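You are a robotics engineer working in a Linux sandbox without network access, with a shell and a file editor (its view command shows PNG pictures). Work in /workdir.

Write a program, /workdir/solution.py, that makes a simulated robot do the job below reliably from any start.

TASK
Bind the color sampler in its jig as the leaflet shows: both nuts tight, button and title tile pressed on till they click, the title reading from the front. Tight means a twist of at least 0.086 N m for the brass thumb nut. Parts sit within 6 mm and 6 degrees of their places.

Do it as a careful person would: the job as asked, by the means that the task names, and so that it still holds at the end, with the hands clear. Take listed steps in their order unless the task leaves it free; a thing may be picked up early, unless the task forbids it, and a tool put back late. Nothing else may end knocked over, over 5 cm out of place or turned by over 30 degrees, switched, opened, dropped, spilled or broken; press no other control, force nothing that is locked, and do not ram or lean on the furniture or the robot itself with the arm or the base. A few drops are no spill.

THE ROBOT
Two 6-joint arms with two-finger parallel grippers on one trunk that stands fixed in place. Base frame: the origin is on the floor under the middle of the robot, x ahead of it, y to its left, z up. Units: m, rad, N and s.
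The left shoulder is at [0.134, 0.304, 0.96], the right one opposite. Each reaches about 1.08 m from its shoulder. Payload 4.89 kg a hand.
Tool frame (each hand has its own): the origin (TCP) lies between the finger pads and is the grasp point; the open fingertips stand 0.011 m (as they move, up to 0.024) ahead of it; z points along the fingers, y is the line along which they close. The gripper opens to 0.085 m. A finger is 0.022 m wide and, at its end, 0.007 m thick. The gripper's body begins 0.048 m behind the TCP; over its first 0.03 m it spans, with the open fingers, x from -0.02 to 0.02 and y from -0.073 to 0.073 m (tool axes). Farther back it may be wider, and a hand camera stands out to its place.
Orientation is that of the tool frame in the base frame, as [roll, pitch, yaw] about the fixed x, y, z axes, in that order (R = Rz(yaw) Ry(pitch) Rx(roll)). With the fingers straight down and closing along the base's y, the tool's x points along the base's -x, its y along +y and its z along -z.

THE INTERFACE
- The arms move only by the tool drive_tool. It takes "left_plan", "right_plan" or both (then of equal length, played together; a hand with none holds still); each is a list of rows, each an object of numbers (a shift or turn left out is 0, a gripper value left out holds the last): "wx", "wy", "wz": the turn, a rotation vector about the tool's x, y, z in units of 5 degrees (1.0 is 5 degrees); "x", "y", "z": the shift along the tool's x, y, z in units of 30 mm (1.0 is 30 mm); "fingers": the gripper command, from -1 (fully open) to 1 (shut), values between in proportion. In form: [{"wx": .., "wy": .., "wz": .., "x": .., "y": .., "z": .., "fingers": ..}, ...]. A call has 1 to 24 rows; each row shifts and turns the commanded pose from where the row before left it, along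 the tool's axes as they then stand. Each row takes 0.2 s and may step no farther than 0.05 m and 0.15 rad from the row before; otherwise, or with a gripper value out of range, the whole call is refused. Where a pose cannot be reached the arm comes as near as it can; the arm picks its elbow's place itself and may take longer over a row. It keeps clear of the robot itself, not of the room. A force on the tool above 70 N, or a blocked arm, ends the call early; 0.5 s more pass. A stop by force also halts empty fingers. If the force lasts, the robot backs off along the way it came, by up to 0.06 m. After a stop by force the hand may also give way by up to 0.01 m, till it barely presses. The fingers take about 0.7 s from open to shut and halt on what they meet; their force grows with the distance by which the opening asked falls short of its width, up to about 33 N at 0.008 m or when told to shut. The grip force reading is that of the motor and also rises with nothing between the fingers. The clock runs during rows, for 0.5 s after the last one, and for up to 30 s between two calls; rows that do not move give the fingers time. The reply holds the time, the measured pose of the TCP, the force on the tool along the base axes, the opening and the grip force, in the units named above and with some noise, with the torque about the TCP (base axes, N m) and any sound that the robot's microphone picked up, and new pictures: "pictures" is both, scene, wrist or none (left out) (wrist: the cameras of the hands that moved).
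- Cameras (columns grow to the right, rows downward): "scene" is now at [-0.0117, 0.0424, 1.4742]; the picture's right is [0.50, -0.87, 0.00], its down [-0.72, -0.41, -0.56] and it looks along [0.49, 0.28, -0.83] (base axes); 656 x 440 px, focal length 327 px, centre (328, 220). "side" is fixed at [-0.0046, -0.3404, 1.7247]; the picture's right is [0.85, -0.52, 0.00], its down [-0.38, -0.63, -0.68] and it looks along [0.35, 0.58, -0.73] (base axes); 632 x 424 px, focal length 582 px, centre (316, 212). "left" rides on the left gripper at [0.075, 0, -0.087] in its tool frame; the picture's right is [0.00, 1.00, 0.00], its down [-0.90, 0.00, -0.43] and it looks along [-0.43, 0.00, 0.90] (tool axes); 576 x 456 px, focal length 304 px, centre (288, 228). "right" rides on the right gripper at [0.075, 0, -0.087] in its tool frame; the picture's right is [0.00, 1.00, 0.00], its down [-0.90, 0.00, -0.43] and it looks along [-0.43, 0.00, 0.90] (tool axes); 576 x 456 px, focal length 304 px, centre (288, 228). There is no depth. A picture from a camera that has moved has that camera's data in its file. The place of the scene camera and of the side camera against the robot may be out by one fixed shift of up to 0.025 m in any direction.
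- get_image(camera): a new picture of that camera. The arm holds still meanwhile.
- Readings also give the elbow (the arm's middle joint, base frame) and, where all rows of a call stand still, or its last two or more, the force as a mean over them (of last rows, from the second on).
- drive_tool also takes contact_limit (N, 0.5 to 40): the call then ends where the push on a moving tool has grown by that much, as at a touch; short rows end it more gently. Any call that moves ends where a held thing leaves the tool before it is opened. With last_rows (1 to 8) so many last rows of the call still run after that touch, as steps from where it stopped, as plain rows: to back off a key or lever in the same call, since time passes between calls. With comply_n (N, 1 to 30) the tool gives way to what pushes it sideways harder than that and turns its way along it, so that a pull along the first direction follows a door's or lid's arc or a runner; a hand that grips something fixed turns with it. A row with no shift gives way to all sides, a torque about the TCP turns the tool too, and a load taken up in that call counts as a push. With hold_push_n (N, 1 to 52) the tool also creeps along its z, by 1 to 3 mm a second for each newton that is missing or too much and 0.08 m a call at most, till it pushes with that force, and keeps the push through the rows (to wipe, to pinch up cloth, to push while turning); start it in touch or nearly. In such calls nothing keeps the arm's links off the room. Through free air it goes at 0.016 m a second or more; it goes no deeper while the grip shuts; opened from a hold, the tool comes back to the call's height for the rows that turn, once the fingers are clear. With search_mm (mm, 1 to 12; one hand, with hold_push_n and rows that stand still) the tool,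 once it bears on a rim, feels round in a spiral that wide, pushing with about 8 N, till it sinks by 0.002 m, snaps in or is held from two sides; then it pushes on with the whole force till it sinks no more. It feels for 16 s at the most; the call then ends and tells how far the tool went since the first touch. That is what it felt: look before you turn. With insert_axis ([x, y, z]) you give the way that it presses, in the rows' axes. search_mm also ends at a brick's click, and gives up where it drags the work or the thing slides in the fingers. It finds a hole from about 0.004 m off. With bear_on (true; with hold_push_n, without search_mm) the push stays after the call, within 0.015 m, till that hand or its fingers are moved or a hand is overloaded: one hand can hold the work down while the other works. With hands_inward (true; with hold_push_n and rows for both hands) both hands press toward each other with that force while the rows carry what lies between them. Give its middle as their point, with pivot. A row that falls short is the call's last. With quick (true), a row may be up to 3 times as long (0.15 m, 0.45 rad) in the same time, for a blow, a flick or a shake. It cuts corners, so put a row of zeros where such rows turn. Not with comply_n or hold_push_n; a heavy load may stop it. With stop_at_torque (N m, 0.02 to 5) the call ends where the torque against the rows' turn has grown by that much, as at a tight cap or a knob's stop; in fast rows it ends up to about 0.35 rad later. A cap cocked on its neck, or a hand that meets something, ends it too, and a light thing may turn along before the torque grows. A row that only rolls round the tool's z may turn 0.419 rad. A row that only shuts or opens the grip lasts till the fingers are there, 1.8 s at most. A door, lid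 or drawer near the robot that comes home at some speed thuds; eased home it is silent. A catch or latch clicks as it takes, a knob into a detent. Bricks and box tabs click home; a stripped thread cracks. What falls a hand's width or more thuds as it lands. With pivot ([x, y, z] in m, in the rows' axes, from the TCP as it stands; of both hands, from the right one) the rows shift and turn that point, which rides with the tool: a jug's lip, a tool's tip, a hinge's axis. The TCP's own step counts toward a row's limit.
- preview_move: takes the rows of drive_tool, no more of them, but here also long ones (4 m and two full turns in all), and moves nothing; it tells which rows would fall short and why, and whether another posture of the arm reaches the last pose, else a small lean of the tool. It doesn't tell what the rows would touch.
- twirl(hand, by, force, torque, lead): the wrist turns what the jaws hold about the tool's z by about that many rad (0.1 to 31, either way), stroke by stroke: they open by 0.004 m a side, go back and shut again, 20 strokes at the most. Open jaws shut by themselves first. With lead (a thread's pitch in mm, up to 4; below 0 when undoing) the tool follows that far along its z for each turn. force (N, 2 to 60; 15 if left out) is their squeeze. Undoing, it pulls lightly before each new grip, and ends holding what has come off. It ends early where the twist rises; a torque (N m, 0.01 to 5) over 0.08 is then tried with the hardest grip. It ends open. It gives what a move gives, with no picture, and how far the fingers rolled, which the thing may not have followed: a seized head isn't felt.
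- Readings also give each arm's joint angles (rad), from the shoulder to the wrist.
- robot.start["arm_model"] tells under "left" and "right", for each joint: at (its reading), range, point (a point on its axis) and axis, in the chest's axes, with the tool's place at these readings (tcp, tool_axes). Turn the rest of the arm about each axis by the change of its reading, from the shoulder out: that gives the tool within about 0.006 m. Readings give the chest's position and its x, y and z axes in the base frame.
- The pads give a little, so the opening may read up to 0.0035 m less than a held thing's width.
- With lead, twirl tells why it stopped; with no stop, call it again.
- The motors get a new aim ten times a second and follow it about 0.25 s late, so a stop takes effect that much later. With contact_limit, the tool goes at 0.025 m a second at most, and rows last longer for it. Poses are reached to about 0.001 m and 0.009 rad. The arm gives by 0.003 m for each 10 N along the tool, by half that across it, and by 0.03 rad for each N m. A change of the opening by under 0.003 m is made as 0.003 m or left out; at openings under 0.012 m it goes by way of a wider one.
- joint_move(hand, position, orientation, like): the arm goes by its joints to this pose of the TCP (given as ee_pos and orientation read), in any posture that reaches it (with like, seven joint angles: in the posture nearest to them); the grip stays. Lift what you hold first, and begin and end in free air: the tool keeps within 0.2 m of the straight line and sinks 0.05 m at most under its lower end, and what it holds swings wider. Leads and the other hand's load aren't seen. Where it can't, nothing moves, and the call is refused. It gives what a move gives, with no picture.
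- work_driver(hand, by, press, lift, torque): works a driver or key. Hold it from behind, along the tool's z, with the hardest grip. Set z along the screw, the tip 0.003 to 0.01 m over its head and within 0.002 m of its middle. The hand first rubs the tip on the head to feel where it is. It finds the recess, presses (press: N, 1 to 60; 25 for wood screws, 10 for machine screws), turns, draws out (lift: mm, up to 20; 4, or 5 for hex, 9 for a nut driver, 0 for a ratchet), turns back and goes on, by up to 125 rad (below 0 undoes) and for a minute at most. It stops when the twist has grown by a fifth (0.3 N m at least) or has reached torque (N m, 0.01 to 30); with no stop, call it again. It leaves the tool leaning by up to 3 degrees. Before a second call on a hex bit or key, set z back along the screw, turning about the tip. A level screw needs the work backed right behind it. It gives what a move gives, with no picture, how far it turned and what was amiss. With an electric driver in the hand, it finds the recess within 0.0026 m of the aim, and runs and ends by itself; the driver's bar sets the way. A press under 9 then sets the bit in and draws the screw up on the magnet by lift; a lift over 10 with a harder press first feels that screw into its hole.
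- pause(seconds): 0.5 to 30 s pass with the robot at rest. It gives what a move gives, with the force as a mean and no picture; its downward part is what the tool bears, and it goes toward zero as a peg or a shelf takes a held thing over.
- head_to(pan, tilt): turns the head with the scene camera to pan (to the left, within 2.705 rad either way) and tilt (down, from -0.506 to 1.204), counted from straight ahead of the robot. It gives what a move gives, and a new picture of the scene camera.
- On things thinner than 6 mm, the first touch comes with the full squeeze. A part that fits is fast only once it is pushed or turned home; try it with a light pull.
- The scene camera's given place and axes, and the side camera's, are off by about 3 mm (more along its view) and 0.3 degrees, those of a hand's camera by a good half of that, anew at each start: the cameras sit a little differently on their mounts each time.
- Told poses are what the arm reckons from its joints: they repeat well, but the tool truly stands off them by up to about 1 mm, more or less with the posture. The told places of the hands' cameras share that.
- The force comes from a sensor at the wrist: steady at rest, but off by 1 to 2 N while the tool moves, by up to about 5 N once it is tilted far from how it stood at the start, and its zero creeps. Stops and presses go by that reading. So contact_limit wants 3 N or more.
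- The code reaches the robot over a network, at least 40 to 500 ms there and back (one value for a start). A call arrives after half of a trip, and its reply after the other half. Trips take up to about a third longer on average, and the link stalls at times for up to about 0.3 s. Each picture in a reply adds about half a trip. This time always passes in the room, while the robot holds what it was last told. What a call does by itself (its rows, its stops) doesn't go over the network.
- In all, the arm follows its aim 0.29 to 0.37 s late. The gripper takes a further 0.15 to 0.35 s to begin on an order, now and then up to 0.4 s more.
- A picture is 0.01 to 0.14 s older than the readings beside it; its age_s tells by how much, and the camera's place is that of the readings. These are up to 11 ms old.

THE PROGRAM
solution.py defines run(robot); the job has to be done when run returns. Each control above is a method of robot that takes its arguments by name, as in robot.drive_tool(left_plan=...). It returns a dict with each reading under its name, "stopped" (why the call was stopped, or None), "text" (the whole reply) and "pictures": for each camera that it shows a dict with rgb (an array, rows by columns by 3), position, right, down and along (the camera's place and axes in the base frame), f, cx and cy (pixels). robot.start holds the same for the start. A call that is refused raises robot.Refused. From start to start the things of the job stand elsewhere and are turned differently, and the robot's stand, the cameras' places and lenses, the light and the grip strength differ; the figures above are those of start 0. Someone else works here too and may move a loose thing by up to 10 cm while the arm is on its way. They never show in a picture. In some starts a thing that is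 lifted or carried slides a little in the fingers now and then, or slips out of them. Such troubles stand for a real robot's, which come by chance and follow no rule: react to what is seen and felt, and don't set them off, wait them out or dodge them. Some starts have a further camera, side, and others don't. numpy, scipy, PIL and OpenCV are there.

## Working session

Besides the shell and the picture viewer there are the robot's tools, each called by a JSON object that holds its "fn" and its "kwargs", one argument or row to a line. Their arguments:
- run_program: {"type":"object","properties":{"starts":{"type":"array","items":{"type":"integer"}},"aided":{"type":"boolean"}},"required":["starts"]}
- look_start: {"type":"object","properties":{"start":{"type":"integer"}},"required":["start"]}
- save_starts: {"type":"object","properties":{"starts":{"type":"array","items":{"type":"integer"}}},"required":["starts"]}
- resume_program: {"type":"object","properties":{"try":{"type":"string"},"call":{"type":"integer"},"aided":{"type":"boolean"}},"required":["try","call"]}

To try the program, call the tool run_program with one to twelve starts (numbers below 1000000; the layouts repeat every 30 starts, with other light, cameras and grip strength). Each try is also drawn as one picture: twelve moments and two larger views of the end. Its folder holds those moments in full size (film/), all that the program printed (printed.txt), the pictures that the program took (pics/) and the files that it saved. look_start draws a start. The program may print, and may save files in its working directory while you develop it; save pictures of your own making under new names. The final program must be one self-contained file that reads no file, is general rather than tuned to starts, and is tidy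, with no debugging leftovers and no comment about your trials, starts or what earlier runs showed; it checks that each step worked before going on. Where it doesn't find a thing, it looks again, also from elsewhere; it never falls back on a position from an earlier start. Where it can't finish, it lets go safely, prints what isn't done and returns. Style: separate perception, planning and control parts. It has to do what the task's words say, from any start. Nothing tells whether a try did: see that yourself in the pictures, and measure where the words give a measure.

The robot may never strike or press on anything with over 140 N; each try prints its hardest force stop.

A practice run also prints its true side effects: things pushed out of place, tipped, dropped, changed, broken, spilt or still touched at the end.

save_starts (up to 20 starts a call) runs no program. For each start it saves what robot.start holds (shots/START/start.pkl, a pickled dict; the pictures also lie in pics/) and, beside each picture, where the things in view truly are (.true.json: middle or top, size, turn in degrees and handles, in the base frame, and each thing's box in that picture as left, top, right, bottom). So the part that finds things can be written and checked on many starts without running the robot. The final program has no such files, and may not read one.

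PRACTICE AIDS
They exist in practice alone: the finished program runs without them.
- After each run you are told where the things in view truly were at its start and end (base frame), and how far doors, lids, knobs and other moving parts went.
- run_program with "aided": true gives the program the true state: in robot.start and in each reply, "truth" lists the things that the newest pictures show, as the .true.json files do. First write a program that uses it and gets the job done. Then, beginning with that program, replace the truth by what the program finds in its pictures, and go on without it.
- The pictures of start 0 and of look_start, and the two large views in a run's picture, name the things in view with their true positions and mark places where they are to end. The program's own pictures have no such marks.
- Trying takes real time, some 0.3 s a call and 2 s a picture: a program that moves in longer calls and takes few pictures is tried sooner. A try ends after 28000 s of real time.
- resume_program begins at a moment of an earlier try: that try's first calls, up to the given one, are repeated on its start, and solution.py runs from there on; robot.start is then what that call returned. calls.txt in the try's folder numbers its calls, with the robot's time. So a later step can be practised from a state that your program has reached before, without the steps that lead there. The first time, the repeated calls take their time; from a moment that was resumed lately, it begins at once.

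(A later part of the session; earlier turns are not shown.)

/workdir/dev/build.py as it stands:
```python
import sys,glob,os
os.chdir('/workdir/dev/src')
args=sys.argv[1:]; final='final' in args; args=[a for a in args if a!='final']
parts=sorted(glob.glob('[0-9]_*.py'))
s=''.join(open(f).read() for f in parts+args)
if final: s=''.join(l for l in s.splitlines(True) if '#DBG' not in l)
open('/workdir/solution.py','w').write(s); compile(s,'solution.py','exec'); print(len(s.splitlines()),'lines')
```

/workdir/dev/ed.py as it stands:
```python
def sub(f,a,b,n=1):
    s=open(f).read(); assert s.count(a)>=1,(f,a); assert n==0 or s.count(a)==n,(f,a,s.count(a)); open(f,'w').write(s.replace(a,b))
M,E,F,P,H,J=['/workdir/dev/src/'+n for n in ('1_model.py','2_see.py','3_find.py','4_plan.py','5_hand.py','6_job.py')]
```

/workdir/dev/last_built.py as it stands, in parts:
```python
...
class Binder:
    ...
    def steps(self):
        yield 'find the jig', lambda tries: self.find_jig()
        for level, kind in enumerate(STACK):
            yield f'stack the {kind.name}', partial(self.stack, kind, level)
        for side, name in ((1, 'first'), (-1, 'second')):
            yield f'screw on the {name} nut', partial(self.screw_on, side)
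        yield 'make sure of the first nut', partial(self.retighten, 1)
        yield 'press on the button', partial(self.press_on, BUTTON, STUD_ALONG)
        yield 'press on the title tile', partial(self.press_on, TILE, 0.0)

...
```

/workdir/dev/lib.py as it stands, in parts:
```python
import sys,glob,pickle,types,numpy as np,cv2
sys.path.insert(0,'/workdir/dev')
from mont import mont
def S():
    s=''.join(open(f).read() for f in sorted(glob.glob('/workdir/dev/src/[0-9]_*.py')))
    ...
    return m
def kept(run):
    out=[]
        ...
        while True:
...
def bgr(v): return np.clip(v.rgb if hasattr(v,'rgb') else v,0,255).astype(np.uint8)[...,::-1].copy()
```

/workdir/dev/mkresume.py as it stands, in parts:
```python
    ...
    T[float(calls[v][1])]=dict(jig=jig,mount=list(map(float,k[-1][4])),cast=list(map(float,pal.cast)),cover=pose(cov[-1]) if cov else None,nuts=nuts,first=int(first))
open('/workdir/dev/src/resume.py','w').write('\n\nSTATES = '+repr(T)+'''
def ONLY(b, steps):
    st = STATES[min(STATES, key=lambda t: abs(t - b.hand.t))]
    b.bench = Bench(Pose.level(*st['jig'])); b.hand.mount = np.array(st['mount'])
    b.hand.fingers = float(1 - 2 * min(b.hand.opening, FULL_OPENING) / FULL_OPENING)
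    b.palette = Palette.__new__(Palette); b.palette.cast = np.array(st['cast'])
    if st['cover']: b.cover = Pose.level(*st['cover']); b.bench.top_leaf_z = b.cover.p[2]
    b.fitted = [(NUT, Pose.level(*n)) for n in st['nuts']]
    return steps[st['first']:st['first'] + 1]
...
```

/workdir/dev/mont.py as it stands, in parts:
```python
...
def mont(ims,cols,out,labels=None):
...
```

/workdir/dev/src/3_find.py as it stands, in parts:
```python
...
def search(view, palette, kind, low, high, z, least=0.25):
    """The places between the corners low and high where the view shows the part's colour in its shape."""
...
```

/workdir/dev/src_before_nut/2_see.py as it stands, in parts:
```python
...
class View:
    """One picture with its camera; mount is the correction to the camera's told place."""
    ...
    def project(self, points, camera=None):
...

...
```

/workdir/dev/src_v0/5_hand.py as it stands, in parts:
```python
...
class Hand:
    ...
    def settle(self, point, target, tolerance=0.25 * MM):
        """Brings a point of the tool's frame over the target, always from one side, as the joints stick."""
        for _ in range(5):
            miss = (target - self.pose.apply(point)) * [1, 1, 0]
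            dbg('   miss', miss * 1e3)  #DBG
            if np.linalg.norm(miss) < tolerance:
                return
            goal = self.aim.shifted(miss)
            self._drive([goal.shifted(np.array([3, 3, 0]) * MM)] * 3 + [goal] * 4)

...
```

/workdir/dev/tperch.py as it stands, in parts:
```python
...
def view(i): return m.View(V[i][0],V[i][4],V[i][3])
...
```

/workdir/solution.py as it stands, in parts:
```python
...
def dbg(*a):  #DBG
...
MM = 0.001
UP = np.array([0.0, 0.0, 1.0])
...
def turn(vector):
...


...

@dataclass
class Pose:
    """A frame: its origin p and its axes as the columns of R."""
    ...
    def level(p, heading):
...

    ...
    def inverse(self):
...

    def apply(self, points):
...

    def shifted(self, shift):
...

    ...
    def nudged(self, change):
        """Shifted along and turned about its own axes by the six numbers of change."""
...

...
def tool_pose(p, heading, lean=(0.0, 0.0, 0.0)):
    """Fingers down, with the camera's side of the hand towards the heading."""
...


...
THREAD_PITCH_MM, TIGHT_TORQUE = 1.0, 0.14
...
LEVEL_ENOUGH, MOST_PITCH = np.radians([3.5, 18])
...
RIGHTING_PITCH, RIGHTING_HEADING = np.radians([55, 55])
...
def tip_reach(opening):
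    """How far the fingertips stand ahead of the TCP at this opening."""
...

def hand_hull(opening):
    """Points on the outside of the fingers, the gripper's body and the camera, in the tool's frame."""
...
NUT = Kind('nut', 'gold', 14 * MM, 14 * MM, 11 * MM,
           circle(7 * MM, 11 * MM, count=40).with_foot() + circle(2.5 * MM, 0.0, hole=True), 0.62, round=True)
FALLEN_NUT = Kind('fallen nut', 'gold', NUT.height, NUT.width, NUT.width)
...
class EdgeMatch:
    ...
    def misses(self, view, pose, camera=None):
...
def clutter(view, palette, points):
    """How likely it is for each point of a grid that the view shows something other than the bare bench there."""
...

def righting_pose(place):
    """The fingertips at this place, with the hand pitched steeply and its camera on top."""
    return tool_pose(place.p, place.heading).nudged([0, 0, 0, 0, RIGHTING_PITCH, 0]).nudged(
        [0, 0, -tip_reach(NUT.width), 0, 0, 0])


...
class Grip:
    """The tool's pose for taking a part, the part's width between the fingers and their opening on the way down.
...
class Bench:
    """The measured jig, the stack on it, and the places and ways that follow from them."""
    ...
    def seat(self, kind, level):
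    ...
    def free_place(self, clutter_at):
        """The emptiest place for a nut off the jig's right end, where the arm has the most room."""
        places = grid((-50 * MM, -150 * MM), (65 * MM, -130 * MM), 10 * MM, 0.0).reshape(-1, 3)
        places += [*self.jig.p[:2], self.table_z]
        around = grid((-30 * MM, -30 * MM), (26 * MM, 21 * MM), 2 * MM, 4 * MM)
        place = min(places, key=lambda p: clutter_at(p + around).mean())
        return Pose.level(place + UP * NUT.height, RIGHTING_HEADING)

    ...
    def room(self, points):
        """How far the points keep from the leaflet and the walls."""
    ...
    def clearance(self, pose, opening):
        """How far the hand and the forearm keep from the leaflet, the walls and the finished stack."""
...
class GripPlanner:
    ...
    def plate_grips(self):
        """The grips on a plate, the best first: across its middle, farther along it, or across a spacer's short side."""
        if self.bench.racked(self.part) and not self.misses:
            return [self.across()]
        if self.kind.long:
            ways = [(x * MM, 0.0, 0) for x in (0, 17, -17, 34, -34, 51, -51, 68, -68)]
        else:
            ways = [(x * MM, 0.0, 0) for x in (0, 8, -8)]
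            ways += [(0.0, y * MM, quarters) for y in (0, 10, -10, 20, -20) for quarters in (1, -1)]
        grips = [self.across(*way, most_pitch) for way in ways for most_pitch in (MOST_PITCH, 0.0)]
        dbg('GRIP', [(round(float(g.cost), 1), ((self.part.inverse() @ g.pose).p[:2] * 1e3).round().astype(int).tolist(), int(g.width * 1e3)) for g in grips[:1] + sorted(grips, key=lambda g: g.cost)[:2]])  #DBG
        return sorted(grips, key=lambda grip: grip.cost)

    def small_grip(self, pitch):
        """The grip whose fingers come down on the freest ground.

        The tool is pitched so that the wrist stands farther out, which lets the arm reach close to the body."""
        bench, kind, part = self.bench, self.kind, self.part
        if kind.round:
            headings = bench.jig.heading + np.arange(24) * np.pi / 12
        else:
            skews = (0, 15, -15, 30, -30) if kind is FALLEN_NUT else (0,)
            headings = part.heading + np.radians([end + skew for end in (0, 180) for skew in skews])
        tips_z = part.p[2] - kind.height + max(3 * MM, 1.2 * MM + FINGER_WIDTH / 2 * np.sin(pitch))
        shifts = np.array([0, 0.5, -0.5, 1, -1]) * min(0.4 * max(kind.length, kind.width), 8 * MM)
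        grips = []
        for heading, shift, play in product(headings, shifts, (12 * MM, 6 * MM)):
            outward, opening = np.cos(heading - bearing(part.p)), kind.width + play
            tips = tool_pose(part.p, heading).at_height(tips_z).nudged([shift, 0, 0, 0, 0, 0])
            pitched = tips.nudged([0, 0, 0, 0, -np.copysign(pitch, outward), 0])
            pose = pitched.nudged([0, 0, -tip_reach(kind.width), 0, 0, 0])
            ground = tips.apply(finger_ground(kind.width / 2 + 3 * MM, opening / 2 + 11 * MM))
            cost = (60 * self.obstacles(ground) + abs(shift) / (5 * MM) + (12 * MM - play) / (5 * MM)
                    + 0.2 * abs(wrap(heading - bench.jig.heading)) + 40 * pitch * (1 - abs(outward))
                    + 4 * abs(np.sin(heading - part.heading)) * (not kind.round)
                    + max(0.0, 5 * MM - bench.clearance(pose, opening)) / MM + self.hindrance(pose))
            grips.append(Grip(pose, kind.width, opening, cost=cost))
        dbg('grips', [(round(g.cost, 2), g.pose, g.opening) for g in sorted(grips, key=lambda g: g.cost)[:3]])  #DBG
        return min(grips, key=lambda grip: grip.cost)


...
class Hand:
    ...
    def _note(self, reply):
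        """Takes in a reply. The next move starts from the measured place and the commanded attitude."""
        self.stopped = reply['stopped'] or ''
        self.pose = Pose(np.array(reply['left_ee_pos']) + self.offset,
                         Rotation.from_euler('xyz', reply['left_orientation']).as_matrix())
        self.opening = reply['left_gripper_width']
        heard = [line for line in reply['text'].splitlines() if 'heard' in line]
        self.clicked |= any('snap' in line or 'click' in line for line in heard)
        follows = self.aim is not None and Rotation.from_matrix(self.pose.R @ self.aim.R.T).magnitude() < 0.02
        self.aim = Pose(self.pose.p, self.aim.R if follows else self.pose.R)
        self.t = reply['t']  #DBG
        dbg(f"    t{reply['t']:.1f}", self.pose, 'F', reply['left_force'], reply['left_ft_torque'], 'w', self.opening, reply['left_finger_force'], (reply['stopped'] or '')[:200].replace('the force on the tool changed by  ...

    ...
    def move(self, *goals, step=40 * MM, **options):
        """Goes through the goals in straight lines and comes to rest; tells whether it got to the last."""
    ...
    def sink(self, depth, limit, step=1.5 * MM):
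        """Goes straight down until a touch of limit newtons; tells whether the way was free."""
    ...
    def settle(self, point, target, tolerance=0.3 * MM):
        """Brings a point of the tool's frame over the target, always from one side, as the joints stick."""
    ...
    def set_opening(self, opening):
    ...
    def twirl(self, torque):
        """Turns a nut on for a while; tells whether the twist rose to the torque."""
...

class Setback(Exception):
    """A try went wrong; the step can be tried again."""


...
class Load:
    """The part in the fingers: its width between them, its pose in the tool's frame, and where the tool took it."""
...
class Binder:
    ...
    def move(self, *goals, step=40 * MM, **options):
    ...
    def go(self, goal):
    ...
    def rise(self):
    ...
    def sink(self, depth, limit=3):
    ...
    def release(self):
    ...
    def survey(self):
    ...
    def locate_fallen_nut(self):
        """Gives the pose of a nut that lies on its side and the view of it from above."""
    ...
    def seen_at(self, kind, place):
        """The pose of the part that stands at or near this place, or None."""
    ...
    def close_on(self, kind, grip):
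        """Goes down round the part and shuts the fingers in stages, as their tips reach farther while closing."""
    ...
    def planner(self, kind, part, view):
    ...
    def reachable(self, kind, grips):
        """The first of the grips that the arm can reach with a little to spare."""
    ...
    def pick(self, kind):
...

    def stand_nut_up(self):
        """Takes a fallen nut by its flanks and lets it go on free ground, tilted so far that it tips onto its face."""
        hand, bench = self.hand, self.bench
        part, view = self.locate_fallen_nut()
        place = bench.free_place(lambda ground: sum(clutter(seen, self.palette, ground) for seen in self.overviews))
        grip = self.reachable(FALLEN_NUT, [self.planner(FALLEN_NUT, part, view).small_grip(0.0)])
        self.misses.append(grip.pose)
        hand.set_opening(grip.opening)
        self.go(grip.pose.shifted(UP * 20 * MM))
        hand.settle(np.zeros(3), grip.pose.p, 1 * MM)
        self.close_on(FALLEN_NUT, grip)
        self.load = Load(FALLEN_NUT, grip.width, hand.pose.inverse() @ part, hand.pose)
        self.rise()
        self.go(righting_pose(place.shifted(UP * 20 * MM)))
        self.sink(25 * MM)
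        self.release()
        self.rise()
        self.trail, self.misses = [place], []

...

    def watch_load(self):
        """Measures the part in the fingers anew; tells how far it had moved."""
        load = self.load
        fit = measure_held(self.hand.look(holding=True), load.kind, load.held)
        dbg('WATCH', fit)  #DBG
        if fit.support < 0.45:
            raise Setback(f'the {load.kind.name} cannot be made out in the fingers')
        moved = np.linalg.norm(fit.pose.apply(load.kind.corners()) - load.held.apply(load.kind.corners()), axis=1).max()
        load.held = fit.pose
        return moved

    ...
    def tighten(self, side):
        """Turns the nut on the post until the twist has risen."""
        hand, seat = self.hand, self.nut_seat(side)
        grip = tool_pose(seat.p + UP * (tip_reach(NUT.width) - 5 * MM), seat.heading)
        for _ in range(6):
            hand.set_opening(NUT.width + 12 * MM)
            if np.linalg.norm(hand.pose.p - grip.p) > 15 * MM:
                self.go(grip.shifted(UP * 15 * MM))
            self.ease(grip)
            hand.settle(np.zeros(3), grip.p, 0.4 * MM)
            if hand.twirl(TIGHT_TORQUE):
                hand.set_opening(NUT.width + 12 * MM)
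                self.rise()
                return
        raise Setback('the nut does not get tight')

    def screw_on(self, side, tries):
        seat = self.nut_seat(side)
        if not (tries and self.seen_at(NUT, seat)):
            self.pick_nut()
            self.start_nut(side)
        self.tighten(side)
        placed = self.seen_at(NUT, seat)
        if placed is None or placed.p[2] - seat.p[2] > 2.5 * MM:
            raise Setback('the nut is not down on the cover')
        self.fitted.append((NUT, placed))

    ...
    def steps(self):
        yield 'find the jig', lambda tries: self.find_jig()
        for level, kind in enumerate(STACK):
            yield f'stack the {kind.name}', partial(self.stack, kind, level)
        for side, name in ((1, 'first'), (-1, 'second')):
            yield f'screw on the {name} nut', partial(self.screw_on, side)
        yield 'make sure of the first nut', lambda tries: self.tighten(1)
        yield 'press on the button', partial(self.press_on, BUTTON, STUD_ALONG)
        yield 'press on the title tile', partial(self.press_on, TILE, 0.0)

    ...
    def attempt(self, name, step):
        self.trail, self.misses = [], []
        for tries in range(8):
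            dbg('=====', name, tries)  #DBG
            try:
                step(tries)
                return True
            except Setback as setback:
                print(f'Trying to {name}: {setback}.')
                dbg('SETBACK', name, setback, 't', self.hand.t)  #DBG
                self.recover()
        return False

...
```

{"fn": "resume_program", "kwargs": {
  "try": "028_start110",
  "call": 1140,
  "aided": true
}}

```text
start 110: the program ran to its end; ended at 5813 s after 337 calls; force stops 1, the hardest at 70 N; side effects: none; picture: runs/032_start110/film.png
truly, at the start (base frame, m): blue painted leaf middle [0.451, 0.627, 0.757], turned -88.0 degrees; cream spacer strip middle [0.36, 0.475, 0.755], turned -90.0 degrees; green painted leaf middle [0.354, 0.086, 0.757], turned -84.0 degrees; cream spacer strip middle [0.36, 0.42, 0.755], turned -90.0 degrees; yellow painted leaf middle [0.355, 0.633, 0.757], turned -83.0 degrees; cream spacer strip middle [0.366, 0.371, 0.755], turned -94.0 degrees; orange painted leaf middle [0.45, 0.08, 0.757], turned -92.0 degrees; cream spacer strip middle [0.355, 0.317, 0.755], turned -91.0 degrees; red painted leaf middle [0.545, 0.65, 0.757], turned -90.0 degrees; cream spacer strip middle [0.364, 0.244, 0.755], turned -81.0 degrees; black front cover middle [0.545, 0.08, 0.758], turned -90.0 degrees; brass thumb nut middle [0.307, 0.452, 0.745], turned -91.0 degrees; brass thumb nut middle [0.464, 0.499, 0.745], turned -106.0 degrees; title tile middle [0.447, 0.208, 0.744], turned -103.0 degrees; teal button middle [0.536, 0.217, 0.745], turned -57.0 degrees; green sample album middle [0.539, -0.279, 1.122], turned -90.0 degrees
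truly, at the end (base frame, m): blue painted leaf middle [0.49, 0.365, 0.756], turned -90.0 degrees; cream spacer strip middle [0.491, 0.433, 0.775], turned -90.0 degrees; green painted leaf middle [0.489, 0.365, 0.762], turned -91.0 degrees; cream spacer strip middle [0.491, 0.433, 0.769], turned -90.0 degrees; yellow painted leaf middle [0.49, 0.365, 0.768], turned -90.0 degrees; cream spacer strip middle [0.49, 0.433, 0.757], turned -90.0 degrees; orange painted leaf middle [0.491, 0.365, 0.774], turned -90.0 degrees; cream spacer strip middle [0.49, 0.433, 0.781], turned -90.0 degrees; red painted leaf middle [0.49, 0.365, 0.78], turned -90.0 degrees; cream spacer strip middle [0.49, 0.433, 0.763], turned -91.0 degrees; black front cover middle [0.488, 0.366, 0.787], turned -91.0 degrees; brass thumb nut middle [0.509, 0.433, 0.792], turned 117.0 degrees; brass thumb nut middle [0.471, 0.433, 0.792], turned -165.0 degrees; title tile middle [0.447, 0.208, 0.744], turned -103.0 degrees; teal button middle [0.536, 0.217, 0.745], turned -57.0 degrees; black back cover middle [0.49, 0.365, 0.772], turned -90.0 degrees
Trying to screw on the second nut: the nut does not get tight.
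Trying to screw on the second nut: the nut does not get tight.
Trying to screw on the second nut: the nut does not get tight.
Trying to screw on the second nut: the nut does not get tight.
Trying to screw on the second nut: the nut does not get tight.
Trying to screw on the second nut: the nut does not get tight.
Trying to screw on the second nut: the nut does not get tight.
Trying to screw on the second nut: the nut does not get tight.
Not done: screw on the second nut
```

```bash
cd /workdir; for r in 031_start120 032_start110; do L=runs/$r/log.txt; echo == $r; head -3 $L | cut -c1-220; grep -c 'passed its limit' $L; grep -E 'FALLEN|SETBACK|GAP|SEEN nut' $L | cut -c1-130 | head -8; done; grep -A1 'twirl' runs/032_start110/log.txt | grep '  t[0-9]' | head -9 | cut -c1-420
```

```text
== 031_start120
    t2373.2 <[580.24 392.   836.99] h89.78 lean[ 0.06 -0.09]> F [1.3, 0.2, -0.1] [-0.05, 0.18, 0.01] w 0.0848 0.0  taken
===== screw on the second nut 0
  drive n5 <[580.24 392.   836.99] h89.78 lean[ 0.06 -0.09]> 
0
FALLEN [(<[593.3  390.87 746.85] h24.00 lean[0. 0.]>, 0.91)]
GAP -1.4681125385155314
SEEN nut Fit(pose=<[508.45 432.48 797.24] h89.99 lean[0. 0.]>, support=0.7976460697772173, count=126) True off [ 0.1376 -0.3871  0
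== 032_start110
    t2188.1 <[382.78 388.49 836.39] h90.01 lean[-0.11 -0.21]> F [0.4, -0.6, 0.2] [0.08, 0.08, 0.03] w 0.0853 0.0  taken
===== screw on the second nut 0
  drive n16 <[ 418.54  363.71 1000.  ] h180.00 lean[  0.   -11.46]> 
0
FALLEN [(<[383.54 386.71 746.24] h162.00 lean[0. 0.]>, 0.86)]
GAP -2.4500924399504243
SETBACK screw on the second nut the nut does not get tight t 2767.1
SEEN nut Fit(pose=<[508.3  432.56 797.25] h90.00 lean[0. 0.]>, support=0.8757634201221473, count=129) True off [0.756  0.8466 1.37
SETBACK screw on the second nut the nut does not get tight t 3199.5
SEEN nut Fit(pose=<[507.19 432.48 796.74] h90.00 lean[0. 0.]>, support=0.8146898103503696, count=129) True off [-0.3501  0.7666  0
SETBACK screw on the second nut the nut does not get tight t 3634.6
SEEN nut Fit(pose=<[508.09 430.9  797.06] h90.00 lean[0. 0.]>, support=0.7774465971187282, count=127) True off [ 0.5462 -0.8149  1
    t2415.5 <[507.28 431.99 816.19] h50.31 lean[-0.35  0.02]> F [1.4, -0.5, 0.3] [0.05, 0.22, 0.02] w 0.0218 0.0  stops so far: 1, the hardest at 70 N fingers rolled: 16.406 strokes: 6
    t2482.4 <[507.98 430.19 815.69] h50.19 lean[-0.33  0.23]> F [0.4, -0.3, -0.5] [0.01, 0.11, 0.03] w 0.0218 0.0  stops so far: 1, the hardest at 70 N fingers rolled: 16.406 strokes: 6
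    t2560.3 <[507.38 431.29 816.19] h50.02 lean[-0.89  0.18]> F [1.2, -0.6, -0.2] [0.07, 0.2, 0.0] w 0.0218 0.1  stops so far: 1, the hardest at 70 N fingers rolled: 16.406 strokes: 6
    t2632.1 <[508.38 431.19 816.29] h50.19 lean[ 0.12 -0.66]> F [0.2, -0.6, 0.7] [0.07, 0.07, 0.01] w 0.0218 0.0  stops so far: 1, the hardest at 70 N fingers rolled: 16.406 strokes: 6
    t2699.8 <[508.08 432.09 816.59] h50.42 lean[-0.46  0.26]> F [-0.1, -0.3, 0.9] [0.04, 0.02, 0.01] w 0.0218 0.1  stops so far: 1, the hardest at 70 N fingers rolled: 16.406 strokes: 6
    t2767.1 <[508.68 432.29 815.49] h50.42 lean[-0.35  0.56]> F [0.0, -0.2, 0.0] [0.01, 0.03, 0.02] w 0.0218 0.0  stops so far: 1, the hardest at 70 N fingers rolled: 16.406 strokes: 6
    t2848.4 <[507.38 431.29 816.69] h50.02 lean[-0.07 -0.44]> F [0.1, -0.2, -0.6] [0.02, 0.06, 0.02] w 0.0218 0.1  stops so far: 1, the hardest at 70 N fingers rolled: 16.406 strokes: 6
    t2920.1 <[508.68 432.29 816.49] h50.19 lean[-0.2   0.12]> F [0.1, -0.9, 0.2] [0.12, 0.06, 0.0] w 0.0218 0.0  stops so far: 1, the hardest at 70 N fingers rolled: 16.406 strokes: 6
    t2987.6 <[507.78 431.09 815.09] h50.59 lean[-0.46  0.26]> F [-0.4, -0.7, 0.3] [0.1, -0.03, 0.02] w 0.0218 0.1  stops so far: 1, the hardest at 70 N fingers rolled: 16.406 strokes: 6
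```

```bash
cd /workdir && for r in 029_start121 030_start121 031_start120 032_start110; do stat -c '%y %n' runs/$r/solution.py runs/$r/log.txt runs/$r/film.png | cut -c12-19,36-; done; python3 - <<'EOF'
import sys; sys.path.insert(0,'/workdir/dev')
from lib import *
for r in ('031_start120','032_start110'):
    V=[o for t,o in kept(r) if t=='view']; last=None
    for i,o in enumerate(V):
        n=[(t['centre'],t['tilt'],t['foot_top_z']) for t in (o[5] or []) if 'nut' in t['name']]
        if n!=last and len(n)==2: print(r,i,n); last=n
EOF
L=runs/032_start110/log.txt; n=$(grep -n '^GAP' $L | head -1 | cut -d: -f1); sed -n "$((n-12)),$((n+12))p" $L | cut -c1-135
```

```text
00:05:42 runs/029_start121/solution.py
01:04:17 runs/029_start121/log.txt
00:00:00 runs/029_start121/film.png
01:08:25 runs/030_start121/solution.py
01:20:11 runs/030_start121/log.txt
00:00:00 runs/030_start121/film.png
01:23:52 runs/031_start120/solution.py
02:29:26 runs/031_start120/log.txt
00:00:00 runs/031_start120/film.png
02:32:16 runs/032_start110/solution.py
05:43:10 runs/032_start110/log.txt
00:00:00 runs/032_start110/film.png
031_start120 0 [([0.594, 0.391, 0.747], 90, [0.737, 0.756]), ([0.471, 0.433, 0.792], 0, [0.786, 0.797])]
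031_start120 21 [([0.544, 0.216, 0.745], 0, [0.74, 0.751]), ([0.471, 0.433, 0.792], 0, [0.786, 0.797])]
031_start120 30 [([0.508, 0.433, 0.814], 0, [0.808, 0.819]), ([0.471, 0.433, 0.792], 0, [0.786, 0.797])]
031_start120 31 [([0.509, 0.433, 0.804], 0, [0.799, 0.81]), ([0.471, 0.433, 0.792], 0, [0.786, 0.797])]
031_start120 32 [([0.509, 0.433, 0.792], 0, [0.786, 0.797]), ([0.471, 0.433, 0.792], 0, [0.786, 0.797])]
032_start110 0 [([0.384, 0.388, 0.747], 90, [0.737, 0.756]), ([0.471, 0.433, 0.792], 0, [0.786, 0.797])]
032_start110 17 [([0.495, 0.21, 0.745], 180, [0.74, 0.751]), ([0.471, 0.433, 0.792], 0, [0.786, 0.797])]
032_start110 20 [([0.508, 0.432, 0.814], 180, [0.808, 0.819]), ([0.471, 0.433, 0.792], 0, [0.786, 0.797])]
032_start110 21 [([0.508, 0.433, 0.805], 180, [0.8, 0.811]), ([0.471, 0.433, 0.792], 0, [0.786, 0.797])]
032_start110 22 [([0.509, 0.434, 0.792], 180, [0.787, 0.798]), ([0.471, 0.433, 0.792], 0, [0.786, 0.797])]
032_start110 24 [([0.508, 0.434, 0.792], 180, [0.787, 0.798]), ([0.471, 0.433, 0.792], 0, [0.786, 0.797])]
032_start110 26 [([0.509, 0.432, 0.792], 180, [0.787, 0.798]), ([0.471, 0.433, 0.792], 0, [0.786, 0.797])]
032_start110 28 [([0.509, 0.433, 0.792], 180, [0.787, 0.798]), ([0.471, 0.433, 0.792], 0, [0.786, 0.797])]
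032_start110 30 [([0.509, 0.432, 0.792], 180, [0.787, 0.798]), ([0.471, 0.433, 0.792], 0, [0.786, 0.797])]
032_start110 34 [([0.51, 0.433, 0.792], 180, [0.787, 0.798]), ([0.471, 0.433, 0.792], 0, [0.786, 0.797])]
    t2340.4 <[507.78 431.69 827.49] h90.13 lean[-0.    0.02]> F [1.4, -0.4, -0.5] [0.04, 0.21, 0.02] w 0.0139 27.2  stops so far: 1, th
   miss [-0.1882 -0.4726 -0.    ]
  drive n7 <[507.68 431.45 827.49] h90.00 lean[0.15 0.01]> 
    t2342.6 <[507.78 431.59 827.39] h90.13 lean[-0.    0.02]> F [0.6, -1.2, -0.4] [0.15, 0.11, 0.02] w 0.0139 26.6  stops so far: 1, th
   miss [-0.1882 -0.3726 -0.    ]
  drive n7 <[507.68 431.4  827.39] h90.00 lean[0.15 0.01]> 
    t2344.8 <[507.38 431.29 827.29] h90.13 lean[-0.    0.02]> F [0.8, -0.2, 0.2] [0.02, 0.17, 0.03] w 0.0139 27.0  stops so far: 1, the
   miss [ 0.2118 -0.0726 -0.    ]
  view 21
WATCH Fit(pose=<[ 0.53 -0.07 17.6 ] h0.00 lean[-0.01 -0.19]>, support=0.85, count=60)
  drive n7 <[507.38 431.29 817.84] h90.00 lean[0.15 0.01]> {'contact_limit': 3}
    t2347.0 <[507.58 431.19 818.39] h90.13 lean[-0.    0.02]> F [0.3, -0.8, 0.4] [0.11, 0.07, 0.04] w 0.0139 27.3  stops so far: 1, the
GAP -2.4500924399504243
  drive n5 <[507.58 431.19 818.39] h90.00 lean[0.15 0.01]> 
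    t2349.2 <[507.58 431.09 818.39] h90.13 lean[-0.    0.02]> F [0.3, -0.5, 0.6] [0.07, 0.07, 0.04] w 0.0258 0.2  stops so far: 1, the 
  drive n4 <[507.54 431.71 816.08] h90.00 lean[ 0. -0.]> {'contact_limit': 8}
    t2350.8 <[507.28 431.19 815.89] h90.13 lean[-0.    0.02]> F [1.0, -0.2, 0.2] [0.0, 0.19, 0.04] w 0.0258 0.0  stops so far: 1, the h
   miss [0.2639 0.5224 0.    ]
  drive n7 <[507.54 431.71 815.89] h90.00 lean[ 0. -0.]> 
    t2352.9 <[507.48 431.69 815.99] h90.13 lean[-0.    0.02]> F [1.0, -0.8, -0.2] [0.11, 0.17, 0.02] w 0.0258 0.0  stops so far: 1, the
   miss [0.0639 0.0224 0.    ]
  twirl
    t2415.5 <[507.28 431.99 816.19] h50.31 lean[-0.35  0.02]> F [1.4, -0.5, 0.3] [0.05, 0.22, 0.02] w 0.0218 0.0  stops so far: 1, the 
  drive n5 <[507.28 431.99 816.19] h50.31 lean[-0.35  0.02]> 
    t2417.7 <[507.28 431.99 816.19] h50.31 lean[-0.35  0.02]> F [1.0, -0.4, 0.5] [0.04, 0.17, 0.01] w 0.0265 0.1  stops so far: 1, the 
```

```bash
cd /workdir && python3 - <<'EOF'
import glob,re,collections
c=collections.Counter()
for f in glob.glob('runs/02[0-8]_*/log.txt')+glob.glob('runs/03[01]_*/log.txt'):
    L=open(f).read().splitlines(); n=0
    for i,l in enumerate(L):
        if l.startswith('====='): n=0; step=l[6:16]
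        if l=='  twirl':
            n+=1
            if 'rose to the torque' in L[i+1]:
                c[(step,n,re.search(r'strokes: (\d+)',L[i+1]).group(1))]+=1
print(sorted(c.items()))
EOF
cat > dev/cropn.py <<'EOF'
import sys; sys.path.insert(0,'/workdir/dev')
from lib import *
s=S()
cases=[('031_start120',(21,22,23,32),((.544,.216,.751),)*3+((.509,.433,.797),)),('032_start110',(17,18,19,22),((.495,.21,.751),)*3+((.509,.433,.797),))]
ims=[];labs=[]
for r,vs,ps in cases:
    V=[o for t,o in kept(r) if t=='view']
    for v,p in zip(vs,ps):
        o=V[v]; view=s.View(o[0],o[4]); u,w=np.clip(view.project(np.array(p)).astype(int),0,450 if 0 else 575); w=min(w,455)
        im=cv2.copyMakeBorder(bgr(view),60,60,60,60,cv2.BORDER_CONSTANT)[w+60-30:w+60+30,u+60-30:u+60+30]
        ims.append(cv2.resize(im,(240,240),interpolation=cv2.INTER_CUBIC)); labs.append(f'{r[-3:]}:{v}')
mont(ims,4,'/workdir/dev/o.png',labs)
EOF
python3 dev/cropn.py
```

```text
[(('make sure ', 1, '2'), 31), (('screw on t', 3, '4'), 63), (('screw on t', 3, '5'), 7)]
```

View /workdir/dev/o.png

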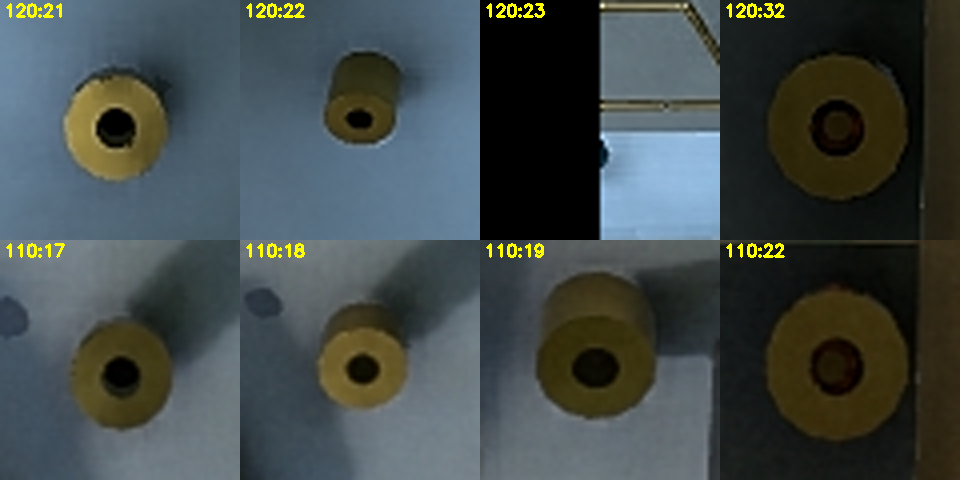

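```bash
cd /workdir/dev && python3 - <<'EOF'
from ed import *
import re
s=open(J).read()
a=s.index('    def stand_nut_up(self):'); b=s.index('    def watch_load(self):')
s=s[:a]+'''    def tip_over(self, kind, part, grip):
        """Takes a nut and lets it go on free ground, with the hand pitched so far that it falls a quarter turn."""
        hand = self.hand
        if not self.overviews:
            self.survey()
        place = self.bench.free_place(lambda ground: sum(clutter(v, self.palette, ground) for v in self.overviews))
        self.misses.append(grip.pose)
        hand.set_opening(grip.opening)
        self.go(grip.pose.shifted(UP * 20 * MM))
        hand.settle(np.zeros(3), grip.pose.p, 1 * MM)
        self.close_on(kind, grip)
        load = Load(kind, grip.width, hand.pose.inverse() @ part, hand.pose)
        if not hand.move(hand.aim.shifted(UP * 15 * MM), step=4 * MM, contact_limit=8):
            hand.set_opening(grip.opening)
            raise Setback('the nut does not lift freely')
        self.load = load
        self.rise()
        self.go(pitched(place.shifted(UP * 20 * MM), RIGHTING_PITCH, NUT.width))
        self.sink(25 * MM)
        self.release()
        self.rise()
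        self.trail, self.misses = [Pose.level(place.p, place.heading)], []

    def pick_nut(self):
        """Takes a nut; where none is found standing, one that lies on its side is stood up first."""
        try:
            self.pick(NUT)
        except Missing:
            part, view = self.locate_fallen_nut()
            grip = self.planner(FALLEN_NUT, part, view).small_grip(0.0)
            self.tip_over(FALLEN_NUT, part, self.reachable(FALLEN_NUT, [grip]))
            self.pick(NUT)

'''+s[b:]
open(J,'w').write(s)
sub(J,'''        """Turns the nut on the post until the twist has risen."""''','''        """Turns the nut on the post until the twist has risen; tells whether it did."""''')
sub(J,'''        for _ in range(6):
            hand.set_opening(NUT.width + 12 * MM)''','''        for _ in range(5):
            hand.set_opening(NUT.width + 12 * MM)''')
sub(J,'''            if hand.twirl(TIGHT_TORQUE):
                hand.set_opening(NUT.width + 12 * MM)
                self.rise()
                return
        raise Setback('the nut does not get tight')
''','''            tight = hand.twirl(TIGHT_TORQUE)
            if tight:
                break
        hand.set_opening(NUT.width + 12 * MM)
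        self.rise()
        return tight

    def retighten(self, side, tries):
        if not self.tighten(side):
            raise Setback('the nut does not get tight')

    def take_off(self, seat):
        """Lays a nut that only spins on its side, facing so that it is then stood up the other way."""
        tips = tool_pose(seat.p - UP * 6 * MM, seat.heading)
        self.tip_over(NUT, seat, Grip(pitched(tips, -MOST_PITCH, NUT.width), NUT.width, NUT.width + 12 * MM))
''')
sub(J,'''        self.tighten(side)
        placed = self.seen_at(NUT, seat)
''','''        tight = self.tighten(side)
        placed = self.seen_at(NUT, seat)
        if placed and not tight:
            self.take_off(seat)
            raise Setback('the nut does not take the thread this way up')
''')
sub(J,'''lambda tries: self.tighten(1)''','''partial(self.retighten, 1)''')
sub(J,'''        for tries in range(8):
            dbg(''','''        for tries in range(MOST_TRIES):
            if tries and self.hand.time > PATIENCE:
                break
            dbg(''')
sub(J,'''class Setback(Exception):''','''MOST_TRIES = 8
PATIENCE = 3600.0  # after so many seconds, a step that fails is not tried again


class Setback(Exception):''')
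sub(J,"self.hand.t)","self.hand.time)")
sub(H,'''        self.t = reply['t']  #DBG
''','')
sub(H,'''        self.stopped = reply['stopped'] or \'\'
''','''        self.time, self.stopped = reply['t'], reply['stopped'] or \'\'
''')
s=open(P).read()
a=s.index('def righting_pose'); b=s.index('@dataclass\nclass Grip:')
s=s[:a]+'''def pitched(tips, pitch, opening):
    """The tool's pose with the fingertips at this pose, pitched about them; the camera rises with the pitch."""
    return tips.nudged([0, 0, 0, 0, pitch, 0]).nudged([0, 0, -tip_reach(opening), 0, 0, 0])


'''+s[b:]
open(P,'w').write(s)
sub(P,'''            pitched = tips.nudged([0, 0, 0, 0, -np.copysign(pitch, outward), 0])
            pose = pitched.nudged([0, 0, -tip_reach(kind.width), 0, 0, 0])
''','''            pose = pitched(tips, -np.copysign(pitch, outward), kind.width)
''')
sub(P,'''        return Pose.level(place + UP * NUT.height, RIGHTING_HEADING)''','''        return tool_pose(place + UP * NUT.height, RIGHTING_HEADING)''')
sub(P,'''        """The emptiest place for a nut off the jig's right end, where the arm has the most room."""''','''        """The fingertips' pose over the emptiest place off the jig's right end, where the arm has the most room."""''')
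sub('/workdir/dev/mkresume.py','b.hand.t)','b.hand.time)')
sub('/workdir/dev/src/resume.py','b.hand.t)','b.hand.time)')
EOF
cd .. && python3 dev/build.py final && awk 'length>120{print FILENAME": "FNR": "length}' solution.py; python3 - <<'EOF'
import ast,re
src=open('/workdir/solution.py').read(); t=ast.parse(src)
defs=set()
for n in ast.walk(t):
    if isinstance(n,(ast.FunctionDef,ast.ClassDef)): defs.add(n.name)
for n in t.body:
    if isinstance(n,ast.Assign):
        for x in ast.walk(n.targets[0]):
            if isinstance(x,ast.Name): defs.add(x.id)
    if isinstance(n,(ast.Import,ast.ImportFrom)):
        defs|={a.asname or a.name for a in n.names}
print('unused:',[d for d in defs if len(re.findall(r'\b'+re.escape(d)+r'\b',src))<2 and not d.startswith('__')])
import builtins,symtable
def walk(tb,out):
    for s in tb.get_symbols():
        if s.is_global() and s.is_referenced() and s.get_name() not in defs and not hasattr(builtins,s.get_name()): out.add(s.get_name())
        if tb.get_type()=='function' and s.is_local() and not s.is_referenced() and not s.is_parameter() and s.get_name()!='_' and not any(s.get_name() in c.get_identifiers() for c in tb.get_children()): print('unused local',tb.get_name(),s.get_name())
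    for c in tb.get_children(): walk(c,out)
o=set(); walk(symtable.symtable(src,'s','exec'),o); print('undefined:',o)
EOF
```

```text
1667 lines
solution.py: 910: 121
unused: ['run']
unused local rectangle corners
unused local _hide_gripper inner
unused local _hide_gripper side
unused local _hide_gripper knuckle
unused local residuals pose
unused local calibrate outline
unused local residuals mount
unused local residuals pose
unused local share features
unused local share total
unused local post_evidence points
unused local post_evidence side
unused local surveys x
unused local surveys y
unused local route lane
unused local trail length
unused local small_grip skews
undefined: set()
```

```bash
cd /workdir/dev && python3 - <<'EOF'
from ed import *
sub(P,'''"""The grips on a plate, the best first: across its middle, farther along it, or across a spacer's short side."""''','''"""The grips on a plate, the best first: across its middle, farther along, or across a spacer's short side."""''')
EOF
cd .. && python3 dev/build.py final && awk 'length>120{print FILENAME": "FNR": "length}' solution.py; grep -n -i -E 'dbg|pickle|open\(|truth' solution.py; cp solution.py dev/final_A.py; python3 - <<'EOF'
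import sys; sys.path.insert(0,'/workdir/dev')
from lib import *
s=S(); b=s.Bench(s.Pose.level([.49,.365,.752],np.pi/2))
p=b.free_place(lambda g: np.abs(g[...,0]-.52)); print(p, s.pitched(p,s.RIGHTING_PITCH,.014))
seat=s.Pose.level([.509,.433,.797],np.pi/2); g=s.pitched(s.tool_pose(seat.p-s.UP*.006,seat.heading),-s.MOST_PITCH,.014); print(g, b.clearance(g,.026), g.apply(s.hand_hull(.026))[:,2].min())
EOF
```

```text
1667 lines
<[520. 215. 751.] h55.00 lean[ 0. -0.]> <[508.16 198.09 765.45] h55.00 lean[ 45.05 -31.55]>
<[509.   440.79 814.97] h90.00 lean[-18.   0.]> -0.00470603707678148 0.7878947759850942
```

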